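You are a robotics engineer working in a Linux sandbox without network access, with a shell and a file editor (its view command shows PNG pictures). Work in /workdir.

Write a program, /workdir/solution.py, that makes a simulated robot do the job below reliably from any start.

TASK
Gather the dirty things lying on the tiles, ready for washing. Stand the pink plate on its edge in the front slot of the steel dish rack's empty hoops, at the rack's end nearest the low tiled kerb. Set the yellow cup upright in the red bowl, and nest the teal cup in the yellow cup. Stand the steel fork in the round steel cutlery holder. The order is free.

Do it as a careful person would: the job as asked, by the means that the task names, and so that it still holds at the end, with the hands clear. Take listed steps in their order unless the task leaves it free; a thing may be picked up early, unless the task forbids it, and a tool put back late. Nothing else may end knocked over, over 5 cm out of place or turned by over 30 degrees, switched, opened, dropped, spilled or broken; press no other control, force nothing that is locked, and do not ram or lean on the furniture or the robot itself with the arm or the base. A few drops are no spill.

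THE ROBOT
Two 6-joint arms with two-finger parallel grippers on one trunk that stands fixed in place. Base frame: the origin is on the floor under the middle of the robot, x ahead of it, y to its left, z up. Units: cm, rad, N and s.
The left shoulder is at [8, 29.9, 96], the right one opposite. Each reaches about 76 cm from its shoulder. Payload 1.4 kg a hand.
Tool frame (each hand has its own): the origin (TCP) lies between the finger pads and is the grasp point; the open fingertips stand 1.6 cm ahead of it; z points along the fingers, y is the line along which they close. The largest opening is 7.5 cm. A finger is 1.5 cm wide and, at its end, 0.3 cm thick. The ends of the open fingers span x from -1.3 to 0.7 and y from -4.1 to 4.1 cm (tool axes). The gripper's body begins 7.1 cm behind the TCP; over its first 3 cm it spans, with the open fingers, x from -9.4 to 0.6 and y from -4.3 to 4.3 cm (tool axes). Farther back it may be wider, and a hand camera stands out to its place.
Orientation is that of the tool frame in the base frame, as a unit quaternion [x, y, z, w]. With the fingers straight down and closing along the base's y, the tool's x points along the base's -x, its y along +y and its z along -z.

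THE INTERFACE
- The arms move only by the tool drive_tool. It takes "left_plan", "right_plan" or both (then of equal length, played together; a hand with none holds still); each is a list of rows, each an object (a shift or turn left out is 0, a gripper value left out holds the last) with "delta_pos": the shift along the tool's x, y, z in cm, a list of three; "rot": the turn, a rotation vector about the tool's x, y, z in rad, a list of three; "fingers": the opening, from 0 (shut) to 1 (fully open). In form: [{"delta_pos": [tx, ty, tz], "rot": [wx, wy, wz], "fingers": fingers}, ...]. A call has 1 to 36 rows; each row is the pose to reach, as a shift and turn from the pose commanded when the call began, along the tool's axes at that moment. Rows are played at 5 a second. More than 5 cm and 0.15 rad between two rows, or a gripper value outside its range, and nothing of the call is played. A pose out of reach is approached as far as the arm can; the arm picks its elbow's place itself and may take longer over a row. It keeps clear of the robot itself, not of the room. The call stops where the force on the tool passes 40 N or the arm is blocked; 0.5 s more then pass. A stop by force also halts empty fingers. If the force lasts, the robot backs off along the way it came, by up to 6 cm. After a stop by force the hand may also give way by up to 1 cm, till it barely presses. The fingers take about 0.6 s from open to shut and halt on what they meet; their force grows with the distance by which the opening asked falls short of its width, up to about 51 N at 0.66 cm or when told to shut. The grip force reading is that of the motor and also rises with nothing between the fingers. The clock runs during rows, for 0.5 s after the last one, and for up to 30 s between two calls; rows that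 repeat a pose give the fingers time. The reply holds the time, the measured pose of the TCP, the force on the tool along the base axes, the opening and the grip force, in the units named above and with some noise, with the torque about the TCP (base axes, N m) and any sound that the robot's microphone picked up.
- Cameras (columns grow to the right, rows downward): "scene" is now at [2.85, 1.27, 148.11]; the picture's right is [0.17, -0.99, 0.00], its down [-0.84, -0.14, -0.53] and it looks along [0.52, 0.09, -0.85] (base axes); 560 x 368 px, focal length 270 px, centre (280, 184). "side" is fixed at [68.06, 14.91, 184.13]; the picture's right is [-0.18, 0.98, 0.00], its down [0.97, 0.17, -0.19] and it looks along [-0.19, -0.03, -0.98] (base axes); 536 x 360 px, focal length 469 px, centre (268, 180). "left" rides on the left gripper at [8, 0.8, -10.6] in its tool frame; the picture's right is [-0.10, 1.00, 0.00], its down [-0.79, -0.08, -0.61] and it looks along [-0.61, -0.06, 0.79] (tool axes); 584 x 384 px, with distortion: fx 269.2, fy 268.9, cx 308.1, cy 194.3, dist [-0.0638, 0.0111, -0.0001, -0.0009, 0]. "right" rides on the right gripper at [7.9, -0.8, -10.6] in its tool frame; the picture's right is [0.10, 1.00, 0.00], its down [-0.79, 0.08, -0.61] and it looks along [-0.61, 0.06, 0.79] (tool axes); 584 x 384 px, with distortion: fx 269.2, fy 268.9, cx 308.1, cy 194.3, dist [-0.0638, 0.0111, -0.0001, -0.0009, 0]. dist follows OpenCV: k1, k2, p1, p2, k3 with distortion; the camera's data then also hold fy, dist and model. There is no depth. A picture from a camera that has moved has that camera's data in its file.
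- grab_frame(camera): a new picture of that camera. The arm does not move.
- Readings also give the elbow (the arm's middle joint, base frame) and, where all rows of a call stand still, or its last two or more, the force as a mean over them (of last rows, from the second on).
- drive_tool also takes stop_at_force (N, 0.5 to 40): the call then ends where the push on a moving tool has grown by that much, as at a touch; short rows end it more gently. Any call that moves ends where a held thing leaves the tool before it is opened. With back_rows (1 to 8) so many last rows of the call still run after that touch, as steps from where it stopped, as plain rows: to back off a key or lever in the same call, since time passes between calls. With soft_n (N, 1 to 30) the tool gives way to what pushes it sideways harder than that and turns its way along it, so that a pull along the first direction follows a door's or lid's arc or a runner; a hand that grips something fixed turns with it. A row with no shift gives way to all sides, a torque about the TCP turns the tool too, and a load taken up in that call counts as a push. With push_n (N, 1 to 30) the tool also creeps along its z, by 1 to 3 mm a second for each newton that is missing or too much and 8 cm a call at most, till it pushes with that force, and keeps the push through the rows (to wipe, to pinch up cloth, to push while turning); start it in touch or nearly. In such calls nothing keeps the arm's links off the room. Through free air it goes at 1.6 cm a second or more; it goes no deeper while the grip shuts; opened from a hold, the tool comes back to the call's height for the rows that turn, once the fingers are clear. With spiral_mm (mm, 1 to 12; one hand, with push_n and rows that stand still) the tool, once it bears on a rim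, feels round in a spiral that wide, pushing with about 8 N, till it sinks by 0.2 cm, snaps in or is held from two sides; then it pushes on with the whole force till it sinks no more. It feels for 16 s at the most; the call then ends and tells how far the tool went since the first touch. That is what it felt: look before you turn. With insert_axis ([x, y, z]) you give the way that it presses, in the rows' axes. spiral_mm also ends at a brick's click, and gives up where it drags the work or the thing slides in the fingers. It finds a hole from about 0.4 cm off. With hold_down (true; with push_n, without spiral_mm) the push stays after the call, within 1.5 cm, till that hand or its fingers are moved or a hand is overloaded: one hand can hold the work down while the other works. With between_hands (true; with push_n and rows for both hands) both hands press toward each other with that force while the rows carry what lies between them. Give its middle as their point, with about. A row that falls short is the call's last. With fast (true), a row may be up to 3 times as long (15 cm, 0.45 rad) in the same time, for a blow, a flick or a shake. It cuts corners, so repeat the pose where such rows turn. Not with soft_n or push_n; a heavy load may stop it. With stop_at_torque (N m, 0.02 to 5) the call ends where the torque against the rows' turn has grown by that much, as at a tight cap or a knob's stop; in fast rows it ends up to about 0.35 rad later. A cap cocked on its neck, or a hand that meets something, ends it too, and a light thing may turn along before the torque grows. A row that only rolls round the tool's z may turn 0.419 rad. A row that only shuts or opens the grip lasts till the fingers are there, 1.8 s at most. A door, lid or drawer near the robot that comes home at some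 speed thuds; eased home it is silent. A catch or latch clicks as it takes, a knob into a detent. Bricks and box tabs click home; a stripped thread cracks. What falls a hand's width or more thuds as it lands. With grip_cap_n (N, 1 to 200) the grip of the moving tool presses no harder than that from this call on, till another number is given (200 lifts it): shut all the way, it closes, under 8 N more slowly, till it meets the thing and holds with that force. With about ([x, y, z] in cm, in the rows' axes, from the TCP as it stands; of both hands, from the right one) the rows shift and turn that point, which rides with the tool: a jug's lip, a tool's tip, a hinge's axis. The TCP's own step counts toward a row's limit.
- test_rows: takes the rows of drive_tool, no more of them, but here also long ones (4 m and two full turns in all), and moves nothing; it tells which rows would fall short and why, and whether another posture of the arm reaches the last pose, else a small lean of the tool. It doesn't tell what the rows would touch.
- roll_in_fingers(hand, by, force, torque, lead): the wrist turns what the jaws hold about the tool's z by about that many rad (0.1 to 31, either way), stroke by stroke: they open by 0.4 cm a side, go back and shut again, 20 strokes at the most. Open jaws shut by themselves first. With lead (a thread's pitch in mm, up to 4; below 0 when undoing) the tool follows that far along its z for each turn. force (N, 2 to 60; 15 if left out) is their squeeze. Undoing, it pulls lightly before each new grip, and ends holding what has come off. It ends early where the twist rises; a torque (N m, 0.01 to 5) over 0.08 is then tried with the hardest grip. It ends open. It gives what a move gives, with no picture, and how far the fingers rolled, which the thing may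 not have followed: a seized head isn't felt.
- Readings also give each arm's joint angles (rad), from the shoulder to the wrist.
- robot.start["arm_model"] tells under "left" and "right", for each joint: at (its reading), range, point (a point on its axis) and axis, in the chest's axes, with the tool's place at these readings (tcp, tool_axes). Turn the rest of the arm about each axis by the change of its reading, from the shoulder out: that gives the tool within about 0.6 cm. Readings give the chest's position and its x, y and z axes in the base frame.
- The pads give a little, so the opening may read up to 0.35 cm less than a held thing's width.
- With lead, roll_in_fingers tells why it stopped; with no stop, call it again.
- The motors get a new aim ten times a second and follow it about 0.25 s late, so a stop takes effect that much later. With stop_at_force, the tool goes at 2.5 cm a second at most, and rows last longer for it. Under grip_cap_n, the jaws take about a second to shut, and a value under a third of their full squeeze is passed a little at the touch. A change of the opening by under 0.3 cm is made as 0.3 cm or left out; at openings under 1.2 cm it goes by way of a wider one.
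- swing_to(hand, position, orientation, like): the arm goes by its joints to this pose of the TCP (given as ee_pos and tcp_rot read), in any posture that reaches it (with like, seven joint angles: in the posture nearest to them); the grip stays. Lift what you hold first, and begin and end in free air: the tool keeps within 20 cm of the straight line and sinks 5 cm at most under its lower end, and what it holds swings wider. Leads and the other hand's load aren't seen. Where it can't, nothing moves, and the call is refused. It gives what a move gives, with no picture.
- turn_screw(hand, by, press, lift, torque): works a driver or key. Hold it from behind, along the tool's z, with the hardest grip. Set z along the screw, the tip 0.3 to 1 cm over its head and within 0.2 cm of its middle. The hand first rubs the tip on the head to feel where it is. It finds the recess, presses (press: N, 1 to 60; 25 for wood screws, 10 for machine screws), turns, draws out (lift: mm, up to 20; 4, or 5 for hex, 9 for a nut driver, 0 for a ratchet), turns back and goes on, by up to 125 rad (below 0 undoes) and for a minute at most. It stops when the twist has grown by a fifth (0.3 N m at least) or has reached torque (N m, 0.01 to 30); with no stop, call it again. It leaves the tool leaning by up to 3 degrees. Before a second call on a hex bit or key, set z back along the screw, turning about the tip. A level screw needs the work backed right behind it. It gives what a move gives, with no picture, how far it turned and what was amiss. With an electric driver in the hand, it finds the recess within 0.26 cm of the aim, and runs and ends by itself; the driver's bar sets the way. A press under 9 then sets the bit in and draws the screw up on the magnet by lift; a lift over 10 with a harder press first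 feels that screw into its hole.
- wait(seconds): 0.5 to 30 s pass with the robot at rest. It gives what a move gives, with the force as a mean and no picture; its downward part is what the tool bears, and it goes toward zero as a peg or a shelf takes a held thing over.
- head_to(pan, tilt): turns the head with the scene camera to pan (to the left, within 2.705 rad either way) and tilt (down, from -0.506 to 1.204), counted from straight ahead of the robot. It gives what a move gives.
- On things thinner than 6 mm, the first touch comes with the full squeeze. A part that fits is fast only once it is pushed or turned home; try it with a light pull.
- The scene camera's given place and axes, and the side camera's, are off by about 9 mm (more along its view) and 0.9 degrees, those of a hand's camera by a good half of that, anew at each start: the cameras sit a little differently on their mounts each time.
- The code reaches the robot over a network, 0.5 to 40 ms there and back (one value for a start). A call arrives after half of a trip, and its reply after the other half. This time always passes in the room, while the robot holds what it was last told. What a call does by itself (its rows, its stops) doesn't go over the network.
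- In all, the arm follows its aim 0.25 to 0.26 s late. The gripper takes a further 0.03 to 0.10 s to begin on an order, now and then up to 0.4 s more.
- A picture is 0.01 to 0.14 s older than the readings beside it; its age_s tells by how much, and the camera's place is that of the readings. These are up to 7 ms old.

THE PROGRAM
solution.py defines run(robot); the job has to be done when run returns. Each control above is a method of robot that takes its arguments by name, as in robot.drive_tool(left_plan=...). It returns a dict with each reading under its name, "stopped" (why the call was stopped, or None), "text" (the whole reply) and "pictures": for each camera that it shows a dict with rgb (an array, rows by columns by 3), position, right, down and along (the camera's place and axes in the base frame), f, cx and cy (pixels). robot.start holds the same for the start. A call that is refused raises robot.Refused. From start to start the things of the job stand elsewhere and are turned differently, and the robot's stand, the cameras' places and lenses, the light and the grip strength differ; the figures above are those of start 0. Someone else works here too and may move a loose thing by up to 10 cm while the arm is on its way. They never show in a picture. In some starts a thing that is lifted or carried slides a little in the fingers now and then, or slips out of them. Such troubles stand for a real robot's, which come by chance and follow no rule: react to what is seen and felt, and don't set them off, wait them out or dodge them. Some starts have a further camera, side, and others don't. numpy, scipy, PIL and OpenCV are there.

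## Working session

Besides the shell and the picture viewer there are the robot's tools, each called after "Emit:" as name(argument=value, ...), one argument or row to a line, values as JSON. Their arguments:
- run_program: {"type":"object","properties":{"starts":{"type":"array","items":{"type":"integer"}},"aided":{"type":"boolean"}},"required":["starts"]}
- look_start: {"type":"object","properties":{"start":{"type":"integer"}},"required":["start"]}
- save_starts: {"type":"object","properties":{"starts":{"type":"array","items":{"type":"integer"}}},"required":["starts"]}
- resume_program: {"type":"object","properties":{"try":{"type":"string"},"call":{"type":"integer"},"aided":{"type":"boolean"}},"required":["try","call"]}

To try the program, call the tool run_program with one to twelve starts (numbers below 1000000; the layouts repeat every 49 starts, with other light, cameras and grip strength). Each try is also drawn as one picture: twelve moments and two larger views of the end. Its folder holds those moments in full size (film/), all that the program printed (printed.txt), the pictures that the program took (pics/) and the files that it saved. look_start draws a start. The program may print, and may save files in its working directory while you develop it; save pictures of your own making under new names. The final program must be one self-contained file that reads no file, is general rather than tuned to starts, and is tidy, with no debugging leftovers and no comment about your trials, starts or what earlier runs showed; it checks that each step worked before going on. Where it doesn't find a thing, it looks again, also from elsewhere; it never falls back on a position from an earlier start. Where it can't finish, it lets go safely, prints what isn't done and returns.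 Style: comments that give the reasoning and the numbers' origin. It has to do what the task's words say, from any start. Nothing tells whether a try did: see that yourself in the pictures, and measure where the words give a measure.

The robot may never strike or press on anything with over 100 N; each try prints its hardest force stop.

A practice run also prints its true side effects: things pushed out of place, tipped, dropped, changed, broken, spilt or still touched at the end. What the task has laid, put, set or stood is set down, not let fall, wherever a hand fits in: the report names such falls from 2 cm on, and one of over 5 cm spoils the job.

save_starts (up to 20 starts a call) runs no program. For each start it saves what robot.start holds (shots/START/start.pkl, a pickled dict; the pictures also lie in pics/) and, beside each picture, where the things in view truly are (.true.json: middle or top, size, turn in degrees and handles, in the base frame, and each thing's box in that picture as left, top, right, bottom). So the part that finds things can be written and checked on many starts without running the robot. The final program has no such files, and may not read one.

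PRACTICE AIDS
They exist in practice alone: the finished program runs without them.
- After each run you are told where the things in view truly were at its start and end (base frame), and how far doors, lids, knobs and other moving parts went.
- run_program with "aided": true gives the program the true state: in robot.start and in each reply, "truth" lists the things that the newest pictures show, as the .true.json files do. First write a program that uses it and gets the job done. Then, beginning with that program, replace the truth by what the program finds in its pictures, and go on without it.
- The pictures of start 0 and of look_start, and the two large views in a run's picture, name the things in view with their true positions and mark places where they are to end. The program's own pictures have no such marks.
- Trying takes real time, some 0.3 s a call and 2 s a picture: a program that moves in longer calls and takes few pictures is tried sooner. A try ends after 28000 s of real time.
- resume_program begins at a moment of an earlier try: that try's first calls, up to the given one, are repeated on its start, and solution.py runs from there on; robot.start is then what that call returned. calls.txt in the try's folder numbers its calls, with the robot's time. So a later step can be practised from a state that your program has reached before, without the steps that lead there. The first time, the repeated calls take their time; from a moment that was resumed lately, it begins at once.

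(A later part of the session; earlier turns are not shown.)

```bash
cd /workdir; cat src/p4_space.py src/p5_arm.py
```

```text
# --------------------------------------------------------------------------------------------
# Free space. The robot and its load are clouds of spheres (x, y, z, radius); the room is made
# of boxes and upright cylinders.
# --------------------------------------------------------------------------------------------
FIXED_BOXES = np.array([                       # x from, to; y from, to; z from, to
    (-200, 200, -200, 200, 0, TILES),          # the counter's level
    (37, 200, -200, 200, 0, 250),              # back wall
    (-200, 200, -200, -95, 0, 250),            # side wall
    (-60, 37, -95, -72, 0, 106),               # ledge along it
    (-60, 37, -95, -80, 0, 135),               # what stands on the ledge
    (-50, -39, -90, -64, 108, 123),            # tap with its lever
    (-31, 37, 24, 33, 0, 80),                  # kerb
    (-11.5, 30, -62, 9.5, 0, RAIL_TOP + 0.3),  # rack up to its rails
    (-12, 0, -7, 13, 0, 78),                   # slab under the rack's foot
    (-21, -10, -35, -27, 0, 77.1),             # scouring sponge
    (2.4, 30, -9, 9, 0, 95),                   # hoops behind the slot
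    (-3.6, -2.2, -6, 6, 0, 94.8),              # the first hoop, its top
    (-3.6, -2.2, -9, 9, 0, 92.5),              # and its flanks
    (-6, 30, -62, -9.5, 0, 104),               # dishes in the rack
    (28, 37, -64, 11, 0, 125),                 # the rack's tall back
    (-16, -6, -21, -15, 90, 98),               # a pan's handle sticking out of the rack
    (-30, -12, -64, -55, 0, 98),               # handle of the wok turner
    (-55, -17, -70, -56, 84, 89)], float)      # the pot's handles
FIXED_CYLINDERS = [(-36, -63, 14.8, 88)]       # x, y, radius, top: the wash pot
OWN_BOXES = np.array([(-10, 16, -44, 44, 81.5, 89), (-12, 8, -8, 8, 0, 160)], float)   # shelf and mast

FINGER_SPHERES = np.array([                    # y counted outward from the pad
    (-0.15, 0.15, 1.15, 0.5), (-0.7, 0.3, -0.3, 1.0), (-0.6, 0.7, -2.5, 1.1), (-3.0, 0.3, -2.5, 1.0),
    (-0.8, 1.3, -5.0, 1.5), (-3.5, 0.8, -5.0, 1.5), (-6.0, 0.3, -5.0, 1.0),
    (-1.0, 1.8, -7.5, 1.6), (-4.4, 1.5, -7.5, 1.8), (-7.8, 1.0, -7.5, 1.6)])
HAND_SPHERES = np.array(
    [(x, y, -8.8, 1.9) for x in (-7.7, -4.4, -1.1) for y in (-2.7, 0, 2.7)]        # the jaws' slide
    + [(-4.4, 0, -12.5, 3.6), (-4.4, 0, -16.6, 4.0)]                               # the motors
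    + [(2.0, 0, -12.0, 1.8), (5.2, 0, -12.0, 1.8), (8.7, 0, -11.7, 2.8)])          # the camera
LINK_SPHERES = (
    np.array([(0, 0, 11, 4.5), (0, 0, 18, 5.0), (0, 0, 26, 6.5)]),                 # upper arm
    np.array([(-5, 0, 2, 6.0), (-6, 0, 9, 4.5), (-6, 0, 15, 4.2), (-6, 0, 20, 4.2), (-6, 0, 24.5, 4.5)]),
    np.array([(0, 0, 3.5, 4.0), (6, 0, 0, 4.0), (4.5, 0, 4.5, 3.5)]))              # wrist link


def hand_spheres(gap):
    finger = FINGER_SPHERES + (0, gap / 2, 0, 0)
    return np.vstack([finger, finger * (1, -1, 1, 1), HAND_SPHERES])


def carry_spheres(pose, spheres):
    return np.column_stack([carry(pose, spheres[:, :3]), spheres[:, 3]])


def box_gaps(spheres, boxes):
    beyond = np.maximum(boxes[:, 0::2] - spheres[:, None, :3], spheres[:, None, :3] - boxes[:, 1::2])
    outside = np.linalg.norm(np.maximum(beyond, 0), axis=2) + np.minimum(beyond.max(2), 0)
    return outside - spheres[:, 3:]


def cylinder_gaps(spheres, cylinders):
    cylinders = np.asarray(cylinders, float)
    aside = np.linalg.norm(spheres[:, None, :2] - cylinders[:, :2], axis=2) - cylinders[:, 2]
    above = spheres[:, 2:3] - cylinders[:, 3]
    outside = np.hypot(np.maximum(aside, 0), np.maximum(above, 0))
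    return outside + np.minimum(np.maximum(aside, above), 0) - spheres[:, 3:]


def sphere_gaps(spheres, others):
    return np.linalg.norm(spheres[:, None, :3] - others[:, :3], axis=2) - spheres[:, 3:] - others[:, 3]


# --------------------------------------------------------------------------------------------
# An arm: where it truly is, and how it gets elsewhere
# --------------------------------------------------------------------------------------------
# The readings are off by an offset at each joint (most at the wrist), by a shift of the arm's
# foot, by a small turn of the hand camera about the fingertips and by the shoulder's sag under
# the outstretched arm. Their usual sizes, from comparing hand pictures with readings:
ARM_ERRORS = np.r_[np.array([0.9, 0.9, 0.9, 2.7, 2.2, 2.7]) * DEG, 1.2, 1.0, 0.6, [0.3 * DEG] * 3, 0.6 * DEG]
USUAL_SAG = 1.4 * DEG
PICTURE_NOISE = np.diag([0.12] * 3 + [0.3 * DEG] * 3) ** 2     # what those errors leave unexplained
LEAST_SLACK = 0.07                             # the robot itself keeps 0.05 rad off the joints' ends


def true_joints(q, errors):
    outreach = math.sin(q[1]) + 0.6 * math.sin(q[1] + q[2] - FOREARM_KINK) - 0.9   # the shoulder's load
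    return q + errors[:6] + (0, (USUAL_SAG + errors[12]) * outreach, 0, 0, 0, 0)


class Arm:
    def __init__(self, place, name):
        self.place, self.name, self.side = place, name, 1 if name == "left" else -1
        self.errors, self.doubt = np.zeros(len(ARM_ERRORS)), np.diag(ARM_ERRORS ** 2)
        self.thing, self.held = None, None     # what the hand holds, and its pose in the tool frame
        view = View(place.reading["pictures"][name])
        self.stated_eye = inverse(forward(self.side, self.q)) @ view.pose
        self.eye, _ = fit_hand_camera(view.at(self.stated_eye), self.gap)

    @property
    def q(self):
        return np.delete(self.place.reading[self.name + "_joint angles"], 2)   # the third is fixed

    @property
    def gap(self):
        return self.place.reading[self.name + "_finger_gap"]

    @property
    def gripping(self):
        """Empty fingers shut to nothing, and fingers that have come loose press with nothing."""
        return self.gap > 0.15 and self.place.reading[self.name + "_grasp_force"] > 5

    def tool(self, q=None, errors=None):
        """The tool's true pose in the room at the joint readings q."""
        q, errors = self.q if q is None else q, self.errors if errors is None else errors
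        return self.place.base @ shift(*errors[6:9]) @ forward(self.side, true_joints(q, errors))

    def posture(self, tool):
        """The joint readings at which the tool truly has this pose; None if out of reach."""
        q = backward(self.side, inverse(self.place.base @ shift(*self.errors[6:9])) @ tool)
        return None if q is None else 2 * q - true_joints(q, self.errors)

    def camera(self, q):
        """The hand camera's pose, how it changes with the errors, and its covariance."""
        def pose(errors):
            return self.tool(q, errors) @ twist(np.r_[0, 0, 0, errors[9:12]]) @ self.eye

        back = inverse(pose(self.errors))
        slope = jacobian(lambda errors: untwist(back @ pose(errors)), self.errors)
        return inverse(back), slope, slope @ self.doubt @ slope.T + PICTURE_NOISE

    def look(self):
        """Takes a hand picture. Its tile joints place it, and correct the arm's errors as well."""
        view = View(self.place.robot.grab_frame(camera=self.name)["pictures"][self.name])
        q = backward(self.side, view.pose @ inverse(self.stated_eye))
        pose, slope, prior = self.camera(self.q if q is None else q)
        view = view.at(pose)
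        # Joints are only found within 3 cm, so try several starts while the wrist is still unsure.
        variances, ways = np.linalg.eigh(prior[3:, 3:])
        spans = [(0, -1.5, 1.5) if variance > DEG ** 2 else (0,) for variance in variances]
        spread = prior[:, 3:] @ ways / np.sqrt(variances)
        fits = [register(view, prior, spread @ span) for span in itertools.product(*spans)]
        x, posterior, agreeing = max(fits, key=lambda fit: fit[2])
        if agreeing >= 4 and x @ np.linalg.solve(prior, x) < 40:
            gain = self.doubt @ slope.T @ np.linalg.inv(prior)       # a Kalman filter's update
            self.errors = self.errors + gain @ x
            self.doubt = self.doubt - gain @ (prior - posterior) @ gain.T
            view = view.at(view.pose @ twist(x))
        return view

    def unsureness(self, q, after=None):
        """Standard deviation (cm) of the fingertips' place at q, now or after a look from a posture."""
        doubt = self.doubt
        if after is not None:
            _, slope, prior = self.camera(after)
            doubt = doubt - doubt @ slope.T @ np.linalg.solve(prior + PICTURE_NOISE, slope @ doubt)
        slope = jacobian(lambda errors: self.tool(q, errors)[:3, 3], self.errors)
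        return math.sqrt(np.trace(slope @ doubt @ slope.T))

    # ---- free space ----

    def spheres(self, q=None, gap=None, loaded=True):
        """The hand's spheres with its load, and the links' spheres, in the room."""
        foot = self.place.base @ shift(*self.errors[6:9])
        *frames, tool = links(self.side, true_joints(self.q if q is None else q, self.errors))
        hand = hand_spheres(self.gap if gap is None else gap)
        if self.thing and loaded:
            hand = np.vstack([hand, carry_spheres(self.held, self.thing.spheres)])
        return (carry_spheres(foot @ tool, hand),
                np.vstack([carry_spheres(foot @ f, s) for f, s in zip(frames, LINK_SPHERES)]))

    def clearance(self, q, obstacles, gap=None, working=False):
        """The least distance to anything. At work the load is left out and the tips may touch the tiles."""
        boxes, cylinders, others = obstacles
        hand, arm = self.spheres(q, gap, loaded=not working)
        both = np.vstack([hand, arm + (0, 0, 0, 0.7)])      # the looks place the hand better than the links
        to_boxes = box_gaps(both, boxes)
        to_boxes[:2 * len(FINGER_SPHERES), 0] += 3 * working
        return min(to_boxes.min(), cylinder_gaps(both, cylinders).min(), sphere_gaps(both, others).min(),
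                   box_gaps(carry_spheres(inverse(self.place.base), hand), OWN_BOXES).min(),
                   sphere_gaps(hand, arm[:4]).min() + 2)    # the arm's own shape is known better

    def steps(self, start, end, length=3.2):
        """Postures after start up to end, turning all joints evenly; a row allows 5 cm, 0.15 rad."""
        count = 1
        while True:
            path = [start + (end - start) * k / count for k in range(count + 1)]
            poses = [forward(self.side, q) for q in path]
            worst = max(max(d / length, a / (0.035 * length))
                        for d, a in map(apart, poses, poses[1:]))
            if worst <= 1:
                return path[1:]
            count = max(count + 1, math.ceil(count * worst))

    def route(self, start, end, obstacles, gap=None):
        """The shortest free way between two postures on a map of others; None if there is none."""
        tight = [(self.tool(q)[:3, 3], self.clearance(q, obstacles, gap)) for q in (start, end)]

        def free(q):
            # 2.5 cm covers the soft arm's lag; near a tighter start or end, less has to do.
            at = self.tool(q)[:3, 3]
            return self.clearance(q, obstacles, gap) > min(
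                2.5, *(room - 0.2 + 0.15 * np.linalg.norm(at - point) for point, room in tight))

        if all(map(free, self.steps(start, end))):
            return self.steps(start, end)
        line = [start + (end - start) * k for k in (0, 0.25, 0.5, 0.75, 1)]
        stops = [self.posture(shift(z=up) @ self.tool(q)) for q in line for up in (2, 4, 7, 11, 16, 22)]
        stops += [self.posture(self.tool(q) @ shift(z=-back)) for q in (start, end) for back in (3, 7)]
        random = np.random.default_rng(0)
        stops += [q + random.normal(size=6) * width for q in line for width in np.linspace(0.08, 0.7, 90)]
        stops = np.array([start, end] + [q for q in stops if slack(q) > LEAST_SLACK and free(q)])
        places = np.column_stack([[self.tool(q)[:3, 3] for q in stops], 15 * stops])
        lengths = np.linalg.norm(places[:, None] - places, axis=2) + 1
        legs = {}                              # only the legs of a shortest way get checked
        while len(legs) < 1500:
            total, before = dijkstra(lengths, indices=0, return_predecessors=True)
            if total[1] == math.inf:
                break
            path, b = [], 1
            while b:
                a = before[b]
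                if (a, b) not in legs:
                    leg = self.steps(stops[a], stops[b])
                    legs[a, b] = leg if all(map(free, leg[len(leg) // 2:] + leg[:len(leg) // 2])) else None
                if legs[a, b] is None:
                    lengths[a, b] = lengths[b, a] = math.inf
                    break
                path, b = legs[a, b] + path, a
            else:
                return path
        return None

    # ---- moving ----

    def drive(self, rows, **options):
        robot = self.place.robot
        try:
            self.place.reading = robot.drive_tool(**{self.name + "_plan": rows}, **options)
        except robot.Refused as refusal:
            raise Trouble(f"a move of the {self.name} arm was refused: {refusal}") from refusal

    def play(self, path, gap=None, **options):
        """Drives through postures. Rows count from the last command, which is near the reading."""
        while path:
            here = inverse(forward(self.side, self.q))
            rows = []
            for q in path[:36]:
                six = untwist(here @ forward(self.side, q))
                if rows and np.linalg.norm(six[3:]) > 2.8:           # a rotation vector flips at pi
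                    break
                rows.append({"delta_pos": six[:3].tolist(), "rot": six[3:].tolist()})
                if gap is not None:
                    rows[-1]["fingers"] = gap / FULL_GAP
            path = path[len(rows):]
            self.drive(rows, **options)
            if self.place.reading["stopped"]:
                raise Trouble(f"the {self.name} arm was stopped: {self.place.reading['stopped']}")
            if path:
                path = self.steps(self.q, path[0]) + path[1:]

    def fingers(self, gap, **options):
        self.drive([{"fingers": gap / FULL_GAP}] * 2, **options)

    def travel(self, goal, gap=None):
        """Goes through free space to a posture."""
        if goal is None:
            raise Trouble(f"the {self.name} arm cannot reach")
        path = self.route(self.q, goal, self.place.obstacles(self), max(self.gap, gap or 0))
        if path is None:
            raise Trouble(f"the {self.name} arm has no free way")
        self.play(path, gap)

    def glide(self, goal, step=1.2, within=None):
        """Moves the tool straight to a pose.

        With within (cm) it goes on till the joints' friction is made up for, which is for free
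        air only. Without, it is one move, and a touch presses with just 6 N for each cm too far.
        """
        for _ in range(4):
            distance, angle = apart(self.tool(), goal)
            count = max(1, math.ceil(max(distance / step, angle / (0.04 * step))))
            path = [self.posture(pose) for pose in between(self.tool(), goal, count)]
            if any(q is None for q in path):
                raise Trouble(f"the {self.name} arm cannot reach")
            self.play(path)
            distance, angle = apart(self.tool(), goal)
            if within is None or max(distance, 8 * angle) < within:
                return

    def lower(self, goal, press=0.3):
        """Comes down to a pose in which something rests; returns how far above it that ended."""
        for _ in range(2):
            self.glide(shift(z=-press) @ goal, step=0.8)
            above = self.tool()[2, 3] - goal[2, 3]
            if above < 0.3:
                break
        return above
```

```bash
cd /workdir; cat src/p6_job.py
```

```text
# --------------------------------------------------------------------------------------------
# Knowing the place: where the things are, where they belong, and from where to see them
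# --------------------------------------------------------------------------------------------
WORK_MIDDLE = np.array([-35.0, -12.0, TILES])
YELLOW_SEAT, TEAL_SEAT = 76.0, 80.5            # the bowl's floor; the taper stops a cup 4.5 cm higher
UNKNOWN_THINGS = (COUNTER_EDGE, -10, -52, 24, 0, HOLDER_TOP + 0.5)   # all of them fit under this box
LOOKOUTS = [(-48, -22), (-48, 8), (-28, 5), (-30, -30), (-48, -40), (-36, -12)]   # cover the tiles


def pointing(heading, pitch, roll=0.0):
    """A tool orientation: fingers down, raised by pitch toward the heading, then rolled."""
    return turn(2, heading) @ turn(1, -pitch) @ FINGERS_DOWN @ turn(2, roll)


def in_slot(x, lean, up=0.0, spin=0.0):
    """The plate on edge, hollow side to the front and leaning that way; spin turns it in itself.

    Its rim rests at x on the two rails, 7.9 cm to each side and thus 7.2 cm below its middle.
    """
    return (shift(x, -0.3, RAIL_TOP - 0.1 + up) @ turn(1, -lean) @ shift(z=7.2)
            @ turn(1, -math.pi / 2) @ shift(z=-3.3) @ turn(2, spin))


class Workplace:
    def __init__(self, robot):
        self.robot, self.reading = robot, robot.start
        self.base = None                       # the robot's base in the room frame
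        self.plate = Round("pink plate", PLATE_RINGS, (-55, -10), 0.24, PLATE_SPHERES)
        self.bowl = Round("red bowl", BOWL_RINGS, (-10, 22), 0.45)
        self.yellow = Round("yellow cup", CUP_RINGS, (26, 65), 0.42, CUP_SPHERES)
        self.teal = Round("teal cup", CUP_RINGS, (160, 205), 0.28, CUP_SPHERES)
        self.holder = Round("cutlery holder", HOLDER_RINGS)
        self.fork = Thing("fork", FORK_POINTS, FORK_SPHERES)
        self.things = [self.bowl, self.teal, self.yellow, self.plate, self.holder, self.fork]
        self.placed = set()                    # the things last seen where they belong
        self.doubtful = set()                  # those that may have fallen over
        self.fork_may_stand = False            # from when it is let go until it is seen on the tiles
        self.searching = True                  # while so, something unseen may be anywhere
        self.arms = [Arm(self, "left"), Arm(self, "right")]

    def other(self, arm):
        return self.arms[arm is self.arms[0]]

    def obstacles(self, arm, ignore=(), hollow=()):
        """Boxes, cylinders and spheres to keep clear of; the hand may reach into hollow things."""
        boxes = np.vstack([FIXED_BOXES, UNKNOWN_THINGS]) if self.searching else FIXED_BOXES
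        cylinders, spheres = list(FIXED_CYLINDERS), list(self.other(arm).spheres())
        for thing in self.things:
            if thing.pose is None or thing in ignore or thing is arm.thing:
                continue
            points = carry(thing.pose, thing.points)
            if thing is self.holder and self.fork_may_stand:
                cylinders.append((*thing.pose[:2, 3], 9, 94))        # the handle may lean any way
            elif thing is self.fork:
                spheres.append(carry_spheres(thing.pose, thing.spheres))
            elif thing in hollow:
                spheres.append(np.column_stack([points, np.full(len(points), 0.2)]))
            else:
                middle = (points.min(0) + points.max(0))[:2] / 2
                cylinders.append((*middle, np.linalg.norm(points[:, :2] - middle, axis=1).max(),
                                  points[:, 2].max()))
        return boxes, np.array(cylinders), np.vstack(spheres)

    # ---- the head camera ----

    def set_base(self, view, camera):
        """Takes the stand from a head picture; the counter is level, so only its turn counts."""
        stand = camera @ inverse(view.pose)
        x, y, _ = carry(inverse(stand), WORK_MIDDLE)
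        self.base = shift(*WORK_MIDDLE[:2]) @ turn(2, math.atan2(stand[1, 0], stand[0, 0])) @ shift(-x, -y)
        self.scene_correction = inverse(self.base @ view.pose) @ camera

    def find_room(self):
        view = View(self.reading["pictures"]["scene"])
        pan = self.reading["head pan, tilt"][0]
        for aside in (0, 0.5, -0.5, None):
            camera, match = locate_room(view)
            if match > 0.12:                   # 0.15 with half of the hoops hidden, 0.3 with all
                self.set_base(view, camera)
                x, y, z = carry(inverse(self.base), WORK_MIDDLE + (8, 0, 0)) - (0, 0, 148)
                self.robot.head_to(pan=math.atan2(y, x), tilt=min(1.2, math.atan2(-z, math.hypot(x, y))))
                return
            if aside is not None:
                self.robot.head_to(pan=pan + aside, tilt=0.8)
                view = View(self.robot.grab_frame(camera="scene")["pictures"]["scene"])
        raise Trouble("the dish rack is not in sight")

    def overview(self):
        view = View(self.robot.grab_frame(camera="scene")["pictures"]["scene"])
        view = view.at(self.base @ view.pose @ self.scene_correction)
        x, _, agreeing = register(view, np.diag([0.4] * 3 + [0.4 * DEG] * 3) ** 2)
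        return view.at(view.pose @ twist(x)) if agreeing >= 8 else view

    # ---- the hand cameras ----

    def park(self, arm):
        """Folds an arm that is over the tiles out to its own side, as far as the room allows."""
        hand, _ = arm.spheres()
        if hand[:, 1].max() < -44 or hand[:, 1].min() > 40:
            return
        obstacles = self.obstacles(arm)
        postures = [np.array([-yaw * DEG, lean, 1.65 - lean, 1.45, math.pi / 2, 0])
                    for yaw in range(70, -21, -10) for lean in (-0.1, -0.3)]
        for goal in sorted(postures, key=lambda q: -min(arm.clearance(q, obstacles), 5))[:3]:
            try:
                if np.abs(arm.q - goal).max() > 0.1:
                    arm.travel(goal)
                return
            except Trouble as trouble:
                print(f"parking: {trouble}")

    def viewpoints(self, arm, target):
        """Free postures from which the hand camera sees the target past the fingers, with costs."""
        obstacles, found = self.obstacles(arm), []
        x, y, _ = target - carry(self.base, (6, 30 * arm.side, 0))
        sight = arm.eye[:3, :3] @ unit((0, -0.3, 1))         # the picture's free upper half
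        for distance, pitch, swing, roll in itertools.product(
                (28, 34, 42), (-15, 0, 15, 30, 45), (0, -35, 35), (0, -70, 70)):
            pose = (shift(*target) @ pointing(math.atan2(y, x) + swing * DEG, pitch * DEG, roll * DEG)
                    @ shift(*-(arm.eye[:3, 3] + distance * sight)))
            q = arm.posture(pose)
            if slack(q) > 0.15 and arm.clearance(q, obstacles) > 4.5:
                slant = math.acos(-(pose[:3, :3] @ sight)[2])
                found.append((distance / 10 + 3 * slant + abs(swing) / 50 + abs(roll) / 80, q))
        return sorted(found, key=lambda f: f[0])

    def calibrate(self, arm, poses):
        """Shows the tile joints to the hand camera until the fingertips' place in these poses is known."""
        postures = [arm.posture(pose) for pose in poses]
        for target in ((-36, -12), (-32, -6), (-40, -22), (-36, -12), (-42, -6)):
            worst = max(postures, key=arm.unsureness)
            if arm.unsureness(worst) < 0.28:
                return
            choices = self.viewpoints(arm, np.array([*target, TILES]))[:40]
            if choices:
                arm.travel(min(choices, key=lambda c: arm.unsureness(worst, after=c[1]) + c[0] / 60)[1])
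                arm.look()
        if max(map(arm.unsureness, postures)) > 0.7:
            raise Trouble(f"the {arm.name} hand camera finds no tile joints")

    def look_at(self, spot, earlier=()):
        """A picture of a spot by an empty hand, 30 degrees off the earlier ones; None if none gets there."""
        target = np.array([*spot, TILES + 3])

        def cost(choice):
            cost, arm, q = choice
            sight = unit((arm.tool(q) @ arm.eye)[:3, 3] - target)
            return cost + sum(12 * max(0, sight @ unit(view.pose[:3, 3] - target) - 0.85) for view in earlier)

        choices = [(cost, arm, q) for arm in self.arms if arm.thing is None
                   for cost, q in self.viewpoints(arm, target)]
        for _, arm, q in sorted(choices, key=cost)[:3]:
            try:
                if self.other(arm).thing is None:
                    self.park(self.other(arm))
                self.calibrate(arm, [arm.tool(q)])
                arm.travel(q)
                return arm.look()
            except Trouble as trouble:
                print(f"looking: {trouble}")
        return None

    # ---- finding the things ----

    def goal(self, thing):
        """Where a round thing belongs, if it has such a place."""
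        if thing is self.plate:
            return in_slot(-0.5, 0)
        if thing is not self.bowl and self.bowl.pose is not None:
            return shift(*self.bowl.pose[:2, 3], YELLOW_SEAT if thing is self.yellow else TEAL_SEAT)
        return None

    def in_place(self, thing):
        """Whether a thing is at its goal. The plate comes to rest leaning by 20 degrees on a hoop."""
        goal = self.goal(thing)
        if goal is None or thing.pose is None:
            return False
        off = np.abs(carry(thing.pose, thing.middle) - carry(goal, thing.middle))
        tilt = math.acos(min(1, thing.pose[:3, 2] @ goal[:3, 2]))
        return np.all(off < (2.8, 2.8, 2.2)) and tilt < (30 if thing is self.plate else 14) * DEG

    def see(self, views, thing):
        """The thing's pose if the views show it clearly enough, else None."""
        if thing is self.holder:
            pose, score = max(map(search_holder, views), key=lambda fit: fit[1])
            return pose if score > 0.33 else None                    # it scores 0.4 or more, others 0.28
        if thing is self.fork:
            pose, score = max((search_fork(view, self.things[:-1]) for view in views), key=lambda fit: fit[1])
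            return pose if score > 0.17 else None
        goal = self.goal(thing)
        if thing is self.yellow and self.teal in self.placed:
            return goal                        # mostly hidden, but nothing else holds the teal cup there
        # One outline fits a standing thing as well as a lying or a raised one, so one view will
        # only do for a thing that is untouched or still where it was.
        at_goal = LOOSE if thing is self.plate else SLIDING / 2
        if thing.pose is not None and thing not in self.doubtful:
            start, spread = (goal, at_goal) if self.in_place(thing) else (thing.pose, SLIDING / 2)
            for view in views:
                pose, share = fit_outline([view], thing, start, spread)
                if share > 0.5:
                    return pose
        spots = colour_spots(views, thing)
        fits = [best_fit(views, thing, [shift(*spot, TILES) for spot in spots], SLIDING)]
        if len(views) == 1:
            return fits[0][0] if thing.pose is None and thing not in self.doubtful and fits[0][1] > 0.45 else None
        if goal is not None:
            fits.append(fit_outline(views, thing, goal, at_goal))
        if thing.pose is not None or thing in self.doubtful:
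            pose, share = best_fit(views, thing, tumbled(views, thing), LOOSE)
            fits.append((pose, share / 1.15))  # with more freedom it always fits a little better
        pose, share = max(fits, key=lambda fit: fit[1])
        return pose if share > (1.05 if thing in self.doubtful else 0.6) else None

    def search(self, views, thing):
        """Adds hand pictures until a thing is seen: where its colour shows, where it was, all over."""
        spots = ([] if thing.pose is None else [thing.pose[:2, 3]]) + LOOKOUTS
        for count in itertools.count():
            pose = self.see(views[:1] if count == 0 else views, thing)
            if pose is None and count == 0 and len(views) > 1:
                pose = self.see(views, thing)
            if pose is not None or not spots:
                return pose
            hints = colour_spots(views, thing) if count < 3 and thing not in (self.holder, self.fork) else []
            view = self.look_at(hints[0] if hints else spots.pop(0), views)
            if view is not None:
                views.append(view)

    def survey(self):
        """Finds all things anew: with the head, and what that leaves open with the hands."""
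        self.searching = True
        for arm in self.arms:
            self.park(arm)
        views = [self.overview()]
        for thing in self.things:
            if thing is self.fork and thing in self.placed:
                continue
            thing.pose = self.search(views, thing)
            if thing.pose is None:
                self.doubtful.add(thing)
            else:
                self.doubtful.discard(thing)
            self.placed.discard(thing)
            if thing not in (self.holder, self.fork) and self.in_place(thing):
                self.placed.add(thing)
        self.fork_may_stand &= self.fork.pose is None or self.fork in self.placed
        for arm in self.arms:
            self.park(arm)
        self.searching = False
```

```bash
cd /workdir; cat src/p7_steps.py
```

```text
# --------------------------------------------------------------------------------------------
# The job
# --------------------------------------------------------------------------------------------
class Grip:
    """Tool poses in a thing's frame: to look at it from, to start the last bit from, to hold it."""

    def __init__(self, hover, near, hold, opening, force=200, widths=None, held=None):
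        self.hover, self.near, self.hold = hover, near, hold
        self.held = inverse(hold) if held is None else held      # the thing's pose in the shut hand
        self.opening, self.force, self.widths = opening, force, widths


def cup_grip(azimuth, sense, pitch):
    """A pinch of the wall, 2.4 cm below the rim; the cup is too wide to be taken from outside."""
    hold = turn(2, azimuth) @ shift(3.5, 0, 7.2) @ pointing(sense * math.pi / 2, pitch)
    return Grip(shift(z=5.5) @ hold, shift(z=3.2) @ hold, hold, 4.0, 25, (0.2, 1.1))


def cup_clasp(azimuth, slant, facing):
    """Around a fallen cup 1.5 cm from its foot, where it is 5.8 cm wide; slant is toward the foot."""
    hold = (shift(z=1.5) @ turn(2, azimuth) @ turn(1, -math.pi / 2 - slant)
            @ pointing(0, 0, math.pi if facing > 0 else 0))
    return Grip(hold @ shift(z=-8), hold @ shift(z=-5), hold, FULL_GAP, 12, (4.8, 7.0))


def lying(x, y, yaw):
    """A cup on its side; its taper raises the axis by 10 degrees toward the mouth."""
    return shift(x, y, TILES + 2.7) @ turn(2, yaw) @ turn(1, 80 * DEG)


def plate_grip(azimuth, roll, depth=4.0):
    """A bite along the wall, which slopes by 27 degrees. Only a deep one keeps the plate's angle."""
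    rim = (turn(2, azimuth) @ shift(10.7, 0, 3.2) @ pointing(math.pi, (90 - 27) * DEG)
           @ shift(x=-0.3) @ turn(2, roll) @ shift(z=-1.6))
    return Grip(shift(z=2.5) @ rim @ shift(z=-3), rim @ shift(z=-1.2), rim @ shift(z=depth), 3.0, 200, (0.5, 1.5))


def fork_grip(x, facing, tilt, aside, skew=0.0):
    """A pinch at x along the fork with the tips on the tiles, tilted along and across it.

    Fingers that come down askew turn the fork straight as they shut.
    """
    hand = turn(0, aside) @ pointing(0, tilt, math.pi if facing > 0 else 0) @ shift(z=-1.5)
    hold = shift(x, 0, 0.2) @ turn(2, skew) @ hand
    # The hand camera sees what is less than 6 cm to its side of the fingers.
    unseen = carry(inverse(shift(z=7) @ hold), fork_points(np.array([-9.0, 9.0])))[:, 0].max() - 6
    hover = shift(z=7) @ hold @ inverse(hand) @ shift(facing * max(0, unseen) / math.cos(tilt)) @ hand
    return Grip(hover, shift(z=2) @ hold, hold, 3.2 + 2.5 * abs(skew), 200, (0.12, 1.5 if x < 2 else 2.8),
                inverse(shift(x, 0, 0.2) @ hand))


def slot_way(lean, spin):
    """The plate's poses from above the hoops down to the rails, a good cm clear of both hoops."""
    x = 0.5 + 0.06 * (lean / DEG - 35)
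    return [in_slot(x - 0.26 * up, lean, up, spin) for up in (11.5, 7, 2.5, 0)]


def in_holder(azimuth, lean, roll):
    """The fork in the holder's frame, tines on the floor and leaning just short of the rim."""
    foot, neck = fork_points(np.array([9.7, -1.5]))
    way = neck - foot
    upright = turn(1, math.atan2(way[2], way[0]) - math.pi / 2) @ shift(*-foot)
    x = min(1.5, 2.8 - (HOLDER_TOP - HOLDER_FLOOR) * math.tan(lean))
    return turn(2, azimuth) @ shift(x, 0, HOLDER_FLOOR - TILES) @ turn(1, lean) @ turn(2, roll) @ upright


def least(options):
    """The option, a tuple that begins with its effort, that takes the least."""
    return min(options, key=lambda option: option[0], default=(math.inf,))


def easiest(options, thing):
    effort, *best = least(options)
    if effort == math.inf:
        raise Trouble(f"no arm can take the {thing.name} and bring it to its place")
    return best


class Job(Workplace):
    def __init__(self, robot):
        super().__init__(robot)
        self.tried = []                        # (arm, tool pose) of each grip that was begun
        self.origin = None                     # the tool's pose where the thing in hand was taken

    # ---- choosing ----

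    def effort(self, arm, poses, obstacles, gap):
        """Grows as poses come close to the arm's limits or to obstacles; infinite beyond them."""
        postures = list(itertools.takewhile(lambda q: slack(q) > LEAST_SLACK, map(arm.posture, poses)))
        if len(postures) < len(poses):
            return math.inf
        reach = min(map(slack, postures)) - LEAST_SLACK
        room = min(arm.clearance(q, obstacles, gap, working=True) for q in postures)
        return 0.1 / min(reach, 0.5) + 1.5 / min(room, 4) if room > 0.3 else math.inf

    def taking(self, arm, pose, grip, obstacles):
        """The effort of a grip on a thing at this pose; one like a grip that went wrong counts for more."""
        hold = pose @ grip.hold
        if slack(arm.posture(hold)) <= LEAST_SLACK:
            return math.inf
        again = sum(other is arm and np.all(np.less(apart(old, hold), (4, 0.6))) for other, old in self.tried)
        poses = [pose @ grip.hover, pose @ grip.near, hold, shift(z=5) @ hold]
        return self.effort(arm, poses, obstacles, grip.opening) + 0.4 * again

    def has_room(self, thing, pose):
        """Whether a thing can lie there, on the open tiles and 2 cm from everything else."""
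        spheres = carry_spheres(pose, thing.spheres)
        boxes, cylinders, others = self.obstacles(self.arms[0], (thing,))
        return (spheres[:, 0].min() > COUNTER_EDGE + 3
                and min(box_gaps(spheres, boxes[1:]).min(), cylinder_gaps(spheres, cylinders).min(),
                        sphere_gaps(spheres, others).min()) > 2)

    # ---- taking and letting go ----

    def refit(self, view, thing):
        """Places a thing as the hand camera sees it, so that what is left of the arm's error cancels."""
        if thing is self.fork:
            pose, score = search_fork(view, self.things[:-1])
            seen = score > 0.22
        else:
            pose, share = fit_outline([view], thing, thing.pose, np.array([1.5, 1.5, 0.4, 0, 0, 0.2]))
            seen = share > 0.25
        if not seen or np.any(np.greater(apart(pose, thing.pose), (2.5, 0.3))):
            raise Trouble(f"the {thing.name} is not where it was")
        thing.pose = pose

    def reach_for(self, arm, thing, grip):
        self.tried.append((arm, thing.pose @ grip.hold))
        arm.travel(arm.posture(thing.pose @ grip.hover), gap=grip.opening)
        self.refit(arm.look(), thing)
        arm.glide(thing.pose @ grip.near, within=0.25)

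    def close(self, arm, grip):
        arm.fingers(0, grip_cap_n=grip.force)
        return grip.widths[0] < arm.gap < grip.widths[1]

    def lift(self, arm, thing, held):
        self.origin = arm.tool()
        arm.thing, arm.held = thing, held
        arm.glide(shift(z=5) @ self.origin)
        self.check_hand(arm)

    def check_hand(self, arm):
        if not arm.gripping:
            raise Trouble(f"the {arm.thing.name} has slipped from the fingers")

    def look_in_hand(self, arm):
        """Measures how the round thing in hand sits now; it may have slid."""
        view = arm.look()
        pose, share = fit_outline([view], arm.thing, arm.tool() @ arm.held, LOOSE / 2)
        if share < 0.3:
            raise Trouble(f"the {arm.thing.name} does not sit in the fingers as it should")
        arm.held = inverse(arm.tool()) @ pose
        return view

    def let_go(self, arm, opening):
        if arm.thing:
            arm.thing.pose = arm.tool() @ arm.held
            self.fork_may_stand |= arm.thing is self.fork
        arm.fingers(opening)
        arm.thing = None

    def back_out(self, arm):
        """Draws the open fingers straight back, clear of what they were around."""
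        ways = [arm.tool() @ shift(z=-6), arm.tool() @ shift(z=-4), shift(z=5) @ arm.tool()]
        for goal in ways:
            if slack(arm.posture(goal)) > 0.05:
                return arm.glide(goal, within=0.8)

    def lay_down(self, arm, rest, opening):
        arm.travel(arm.posture(shift(z=4) @ rest))
        arm.lower(rest)
        self.let_go(arm, opening)
        self.back_out(arm)

    def recover(self):
        """After trouble: sets what is still in hand down where it was taken, and gets the fingers clear."""
        for arm in self.arms:
            for _ in range(3):
                try:
                    opening = min(FULL_GAP, arm.gap + 2.5)
                    if arm.thing and arm.gripping:
                        if slack(arm.posture(shift(z=5) @ arm.tool())) > 0.05:
                            arm.glide(shift(z=5) @ arm.tool())
                        self.lay_down(arm, self.origin, opening)
                    elif arm.thing or arm.gap < 2.5 or arm.gripping:
                        self.let_go(arm, opening)
                    if arm.clearance(arm.q, self.obstacles(arm)) < 2.5:
                        self.back_out(arm)
                    break
                except Trouble as trouble:
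                    print(f"clearing up: {trouble}")

    # ---- the steps ----

    def cup_options(self, cup, pose, puts):
        """Efforts of pinching the cup at this pose and setting it in, with the container's options given."""
        obstacles = {arm: self.obstacles(arm, (cup,), hollow=(self.bowl, self.plate)) for arm in self.arms}
        for effort, arm, grips, put in puts:
            for grip in grips:
                yield effort + self.taking(arm, pose, grip, obstacles[arm]), arm, grip, put

    def turn_cup(self, cup, puts, limit):
        """Clasps a fallen cup and lays it so that pinching it takes less effort than the limit."""
        spots, options = [], []
        for x, y, yaw in itertools.product((-45, -37, -29), (-28, -18, -8, 2, 12), range(0, 360, 45)):
            spot = lying(x, y, yaw * DEG)
            if self.has_room(cup, spot):
                spots.append((least(self.cup_options(cup, spot, puts))[0] + apart(spot, cup.pose)[0] / 40, spot))
        for arm, slant, facing in itertools.product(self.arms, (0, 15, 30, 45), (1, -1)):
            obstacles = self.obstacles(arm, (cup,), hollow=(self.bowl, self.plate))
            grips = [cup_clasp(a * DEG, slant * DEG, facing) for a in range(0, 360, 15)]
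            effort, grip = least((self.taking(arm, cup.pose, grip, obstacles), grip) for grip in grips)
            options += [(effort + later + self.taking(arm, spot, grips[0], obstacles), arm, grip, spot @ grips[0].hold)
                        for later, spot in spots if later < limit and effort < math.inf]
        if least(options)[0] == math.inf:
            return False
        arm, grip, rest = easiest(options, cup)
        self.calibrate(arm, [cup.pose @ grip.hold])
        self.take_cup(arm, cup, grip)
        self.lay_down(arm, rest, FULL_GAP)
        self.doubtful.add(cup)                 # it may roll
        return True

    def take_cup(self, arm, cup, grip):
        self.reach_for(arm, cup, grip)
        arm.glide(cup.pose @ grip.hold)
        if apart(arm.tool(), cup.pose @ grip.hold)[0] > 0.7:
            arm.glide(cup.pose @ grip.hold)
        if not self.close(arm, grip):
            raise Trouble(f"the fingers missed the {cup.name}")
        self.lift(arm, cup, grip.held)

    def set_cup(self, cup, container, rise):
        """Sets a cup into a container, where it comes to stand that much higher than the container."""
        seat = shift(*container.pose[:3, 3] + UP * rise)
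        above = container.height + 3 - rise
        fallen, puts = cup.pose[2, 2] < 0.9, []
        for arm, sense, pitch in itertools.product(self.arms, (1, -1), (20, 10, 30, 42)):
            obstacles = self.obstacles(arm, (cup, self.yellow), hollow=(self.bowl,))
            grips = [cup_grip(a * DEG, sense, pitch * DEG) for a in range(0, 360, 15)]
            effort, put = least((self.effort(arm, [seat @ grip.hold, shift(z=above) @ seat @ grip.hold,
                                                   seat @ grip.hold @ shift(z=-6)], obstacles, 3), grip)
                                for grip in grips)
            if effort < math.inf:
                puts.append((effort + abs(pitch - 20) / 50, arm, grips, put))
        best = least(self.cup_options(cup, cup.pose, puts))
        if fallen and best[0] > 5 and self.turn_cup(cup, puts, best[0] - 1):
            return
        arm, grip, put = easiest([best], cup)
        spin = put.hold @ inverse(grip.hold)

        self.calibrate(arm, [cup.pose @ grip.hold, seat @ put.hold])
        self.take_cup(arm, cup, grip)

        arm.travel(arm.posture(shift(z=above) @ seat @ put.hold))
        self.check_hand(arm)
        self.refit(self.look_in_hand(arm), container)
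        axis = container.pose[:3, 2]
        seat = twist(np.r_[container.pose[:3, 3] + axis * rise, np.cross(UP, axis)])
        goal = seat @ spin @ inverse(arm.held)
        arm.glide(shift(z=1.5 if container is self.bowl else 4.3) @ goal, within=0.2)
        if arm.lower(goal) > 1.5:
            raise Trouble(f"the {cup.name} does not go down into the {container.name}")
        self.let_go(arm, 2.5)
        self.back_out(arm)

    def set_yellow(self):
        self.set_cup(self.yellow, self.bowl, YELLOW_SEAT - TILES)

    def nest_teal(self):
        self.set_cup(self.teal, self.yellow, TEAL_SEAT - YELLOW_SEAT)

    def push_poses(self, arm, tool, spin):
        """Tool poses in which the lower fingertip tips the released plate upright; None if too far."""
        tip = np.array([0, -math.copysign(2.25, tool[2, 1]), 1.6])
        start, end = carry(tool, tip), carry(in_slot(-0.5, 3 * DEG, 0, spin), (8.3, 0, 2.7))
        for pitch in range(0, 41, 5):          # a flatter hand reaches farther
            poses = [shift(*start + (end - start) * k + UP * math.sin(k * math.pi))
                     @ turn(1, -pitch * DEG * k) @ shift(*-start) @ tool for k in (0.25, 0.5, 0.75, 1)]
            if min(slack(arm.posture(pose)) for pose in poses) > LEAST_SLACK + 0.02:
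                return poses
        return None

    def slot_options(self, arm, held):
        """Efforts of standing the plate in the slot with each lean and spin."""
        obstacles = self.obstacles(arm, (self.plate,))
        for lean, spin in itertools.product((35, 40, 45), range(-40, 41, 10)):
            poses = [pose @ inverse(held) for pose in slot_way(lean * DEG, spin * DEG)]
            effort = self.effort(arm, poses, obstacles, 4.5)
            if effort < math.inf and self.push_poses(arm, poses[-1], spin * DEG):
                yield effort + (lean - 35) / 10 + abs(spin) / 60, lean * DEG, spin * DEG

    def plate_options(self, pose, slots):
        """Efforts of taking the plate at this pose and racking it, with the slot's options given."""
        for effort, arm, roll, lean, spin in slots:
            obstacles = self.obstacles(arm, (self.plate,))
            for azimuth in range(0, 360, 10):
                grip = plate_grip(azimuth * DEG, roll)
                yield effort + self.taking(arm, pose, grip, obstacles), arm, grip, lean, spin

    def draw_plate(self, slots, limit):
        """Draws a hemmed-in plate by its inner wall to where it takes less effort than the limit."""
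        plate, options = self.plate, []
        for heading, length in itertools.product(range(0, 360, 30), (6, 11, 16, 21)):
            way = turn(2, heading * DEG)[:3, 0]
            goal = shift(*way * length) @ plate.pose
            if all(self.has_room(plate, pose) for pose in between(plate.pose, goal, 4)[1:]):
                effort = least(self.plate_options(goal, slots))[0] + length / 25
                # The tips meet the wall 6.3 cm from the middle; there it is too low to tip the plate.
                tips = [shift(*carry(pose, (0, 0, 1.0)) + way * ahead) for pose, ahead in ((plate.pose, 0), (goal, 6))]
                for arm, swing, pitch in itertools.product(self.arms, range(0, 360, 45), (0, 15)):
                    start, end = (tip @ pointing(swing * DEG, pitch * DEG) @ shift(z=-1.6) for tip in tips)
                    grip = Grip(shift(z=7) @ start, shift(z=3) @ start, start, 0)
                    if effort < limit:
                        poses = [grip.hover, start, end, shift(z=6) @ end]
                        more = self.effort(arm, poses, self.obstacles(arm, (plate,)), 0)
                        options.append((effort + more, arm, grip, end))
        if least(options)[0] == math.inf:
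            return False
        arm, grip, end = easiest(options, plate)
        self.calibrate(arm, [grip.hold])
        arm.travel(arm.posture(grip.hover), gap=0)
        self.refit(arm.look(), plate)
        arm.glide(grip.near, within=0.3)
        arm.glide(grip.hold, within=0.3)
        arm.glide(end, step=0.8)
        arm.glide(shift(z=6) @ arm.tool())
        plate.pose = shift(*(end - grip.hold)[:3, 3] - 6 * unit((end - grip.hold)[:3, 3])) @ plate.pose
        return True

    def rack_plate(self):
        """The rack is too far for a hand from above, so the plate goes in leaning and is then tipped up."""
        plate, slots = self.plate, []
        for arm, roll in itertools.product(self.arms, (math.pi / 2, -math.pi / 2)):
            effort, *how = least(self.slot_options(arm, inverse(plate_grip(0, roll).hold)))
            if effort < math.inf:
                slots.append((effort, arm, roll, *how))
        best = least(self.plate_options(plate.pose, slots))
        if best[0] > 4.5 and self.draw_plate(slots, best[0] - 1.5):
            return
        arm, grip, lean, spin = easiest([best], plate)
        held = inverse(grip.hold) @ turn(2, math.atan2(grip.hold[1, 3], grip.hold[0, 3]))   # x toward the bite

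        self.calibrate(arm, [plate.pose @ grip.hold, slot_way(lean, spin)[-1] @ inverse(held)])
        self.reach_for(arm, plate, grip)
        for deeper in (0, 0.5, 1.0):
            arm.glide(plate.pose @ grip.hold @ shift(z=deeper), step=0.8)
            if self.close(arm, grip):
                break
            arm.fingers(grip.opening)
        else:
            raise Trouble("the fingers get no firm bite on the plate")
        self.lift(arm, plate, held)

        self.look_in_hand(arm)
        lean, spin = easiest(self.slot_options(arm, arm.held), plate)
        arm.travel(arm.posture(slot_way(lean, spin)[0] @ inverse(arm.held)))
        self.check_hand(arm)
        self.look_in_hand(arm)
        lean, spin = easiest(self.slot_options(arm, arm.held), plate)
        *way, rest = [pose @ inverse(arm.held) for pose in slot_way(lean, spin)]
        for pose in way:
            arm.glide(pose, step=0.8, within=0.35)
        if arm.lower(rest) > 1.5:
            raise Trouble("the plate does not go down between the hoops")
        arm.fingers(2.0)
        self.let_go(arm, 4.5)
        self.tip_up(arm, rest, spin)

    def tip_up(self, arm, rest, spin):
        plate = self.plate
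        poses = self.push_poses(arm, arm.tool(), spin) or self.push_poses(arm, rest, spin)
        for pose in poses:
            arm.glide(pose, step=0.6)
        arm.glide(poses[-1])
        plate.pose = in_slot(-0.5, 0)
        self.back_out(arm)

    def holder_options(self, arm, grip):
        """Efforts of standing the fork in the holder with each direction, lean and roll."""
        obstacles = self.obstacles(arm, (self.fork,), hollow=(self.holder,))
        for azimuth, lean, roll in itertools.product(range(0, 360, 20), (18, 28), (0, -35, 35)):
            inside = in_holder(azimuth * DEG, lean * DEG, roll * DEG)
            rest = self.holder.pose @ inside @ grip.hold
            effort = self.effort(arm, [rest, shift(z=14) @ rest, rest @ shift(z=-4)], obstacles, 3)
            yield effort + (lean - 18) / 50 + abs(roll) / 100, inside

    def fork_options(self, pose, stands):
        """Efforts of taking the fork at this pose and standing it, with the holder's options given."""
        obstacles = {arm: self.obstacles(arm, (self.fork,)) for arm in self.arms}
        for effort, arm, grip, inside in stands:
            yield effort + self.taking(arm, pose, grip, obstacles[arm]), arm, grip, inside

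    def take_fork(self, arm, grip):
        self.reach_for(arm, self.fork, grip)
        arm.lower(self.fork.pose @ grip.hold, press=0.6)     # the tips must touch the tiles
        if not self.close(arm, grip):
            raise Trouble("the fingers missed the fork")
        self.lift(arm, self.fork, grip.held)

    def move_fork(self, stands, limit):
        """Takes an awkwardly lying fork anyhow, and lays it where it takes less effort than the limit."""
        fork, takes, spots = self.fork, [], []
        for arm in self.arms:
            obstacles = self.obstacles(arm, (fork,))
            for x, facing, tilt, aside, skew in itertools.product(
                    (-8, -4.5, -2, 0.5, 7), (1, -1), range(-30, 31, 15), (0, -20, 20), (0, -25, 25, -45, 45)):
                grip = fork_grip(x, facing, tilt * DEG, aside * DEG, skew * DEG)
                takes.append((self.taking(arm, fork.pose, grip, obstacles) + abs(aside) / 25
                              + (skew / 40) ** 2 + ((x + 2) / 8) ** 2, arm, grip))
        for x, y, yaw in itertools.product((-44, -36, -28), (-22, -12, -2), range(0, 360, 30)):
            spot = shift(x, y, TILES) @ turn(2, yaw * DEG)
            if self.has_room(fork, spot):
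                spots.append((least(self.fork_options(spot, sorted(stands, key=lambda s: s[0])[:6]))[0], spot))
        options = []
        for effort, arm, grip in sorted(takes, key=lambda take: take[0])[:25]:
            obstacles = self.obstacles(arm, (fork,))
            for later, spot in spots:
                if later < limit and effort < math.inf:
                    rest = spot @ inverse(grip.held)
                    laying = self.effort(arm, [rest, shift(z=4) @ rest, rest @ shift(z=-6)], obstacles, 3.2)
                    options.append((effort + laying + later + apart(spot, fork.pose)[0] / 40, arm, grip, spot))
        if least(options)[0] == math.inf:
            return False
        arm, grip, spot = easiest(options, fork)
        self.calibrate(arm, [fork.pose @ grip.hold])
        self.take_fork(arm, grip)
        self.lay_down(arm, spot @ inverse(grip.held), 3.2)
        return True

    def stand_fork(self):
        """Held near the handle's end with the camera toward the tines, it leaves the hand room at the rim."""
        fork, stands = self.fork, []
        for arm, tilt, aside in itertools.product(self.arms, range(-10, 31, 10), (0, -20, 20)):
            grip = fork_grip(-5, 1, tilt * DEG, aside * DEG)
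            effort, inside = least(self.holder_options(arm, grip))
            if effort < math.inf:
                stands.append((effort + abs(aside) / 25, arm, grip, inside))
        best = least(self.fork_options(fork.pose, stands))
        if best[0] > 4 and self.move_fork(stands, best[0] - 1):
            return
        arm, grip, inside = easiest([best], fork)

        self.calibrate(arm, [fork.pose @ grip.hold, self.holder.pose @ inside @ grip.hold])
        self.take_fork(arm, grip)
        arm.travel(arm.posture(shift(z=14) @ self.holder.pose @ inside @ grip.hold))
        self.check_hand(arm)
        pose = self.see([self.overview()], self.holder)
        if pose is not None and apart(pose, self.holder.pose)[0] > 1.5:
            raise Trouble("the cutlery holder is not where it was")
        rest = self.holder.pose @ inside @ inverse(arm.held)
        arm.glide(shift(z=12.5) @ rest, within=0.5)
        arm.glide(shift(z=2.5) @ rest)
        if arm.lower(rest) > 3:
            raise Trouble("the fork does not go down into the holder")
        self.let_go(arm, 3.0)
        self.back_out(arm)
        self.check_fork()

    def check_fork(self):
        """Steel hardly shows in steel; but had the fork missed the holder, it would lie on the tiles."""
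        for arm in self.arms:
            self.park(arm)
        views = [self.overview()]
        views += filter(None, [self.look_at(self.holder.pose[:2, 3], views)])
        pose = self.see(views, self.holder)
        if pose is None or math.dist(pose[:2, 3], self.fork.pose[:2, 3]) > HOLDER_RIM + 1:
            raise Trouble("the cutlery holder is not where the fork was let go")
        if self.see(views, self.fork) is not None:
            raise Trouble("the fork has fallen beside the holder")
        self.placed.add(self.fork)

    def work(self):
        """Does step after step, and looks afresh after each; returns what is left undone."""
        steps = {self.yellow: (self.set_yellow, self.bowl), self.teal: (self.nest_teal, self.yellow),
                 self.plate: (self.rack_plate, self.plate), self.fork: (self.stand_fork, self.holder)}
        attempts = dict.fromkeys(steps, 0)
        self.find_room()
        while True:
            self.survey()
            undone = [thing for thing in steps if thing not in self.placed]
            ready = [thing for thing in undone if thing.pose is not None and attempts[thing] < 8
                     and steps[thing][1].pose is not None and steps[thing][1] not in set(undone) - {thing}]
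            if not ready:
                return [thing.name for thing in undone]
            thing = min(ready, key=lambda thing: attempts[thing] // 3)   # doing the others may make room
            attempts[thing] += 1
            try:
                steps[thing][0]()
            except Trouble as trouble:
                print(f"{thing.name}: {trouble}")
                self.doubtful |= {thing, self.yellow} if thing is self.teal else {thing}
                self.recover()


def run(robot):
    try:
        undone = Job(robot).work()
    except Trouble as trouble:
        undone = [f"the whole job, since {trouble}"]
    print("Not done: " + ", ".join(undone) if undone else "All four things are in their places.")
```

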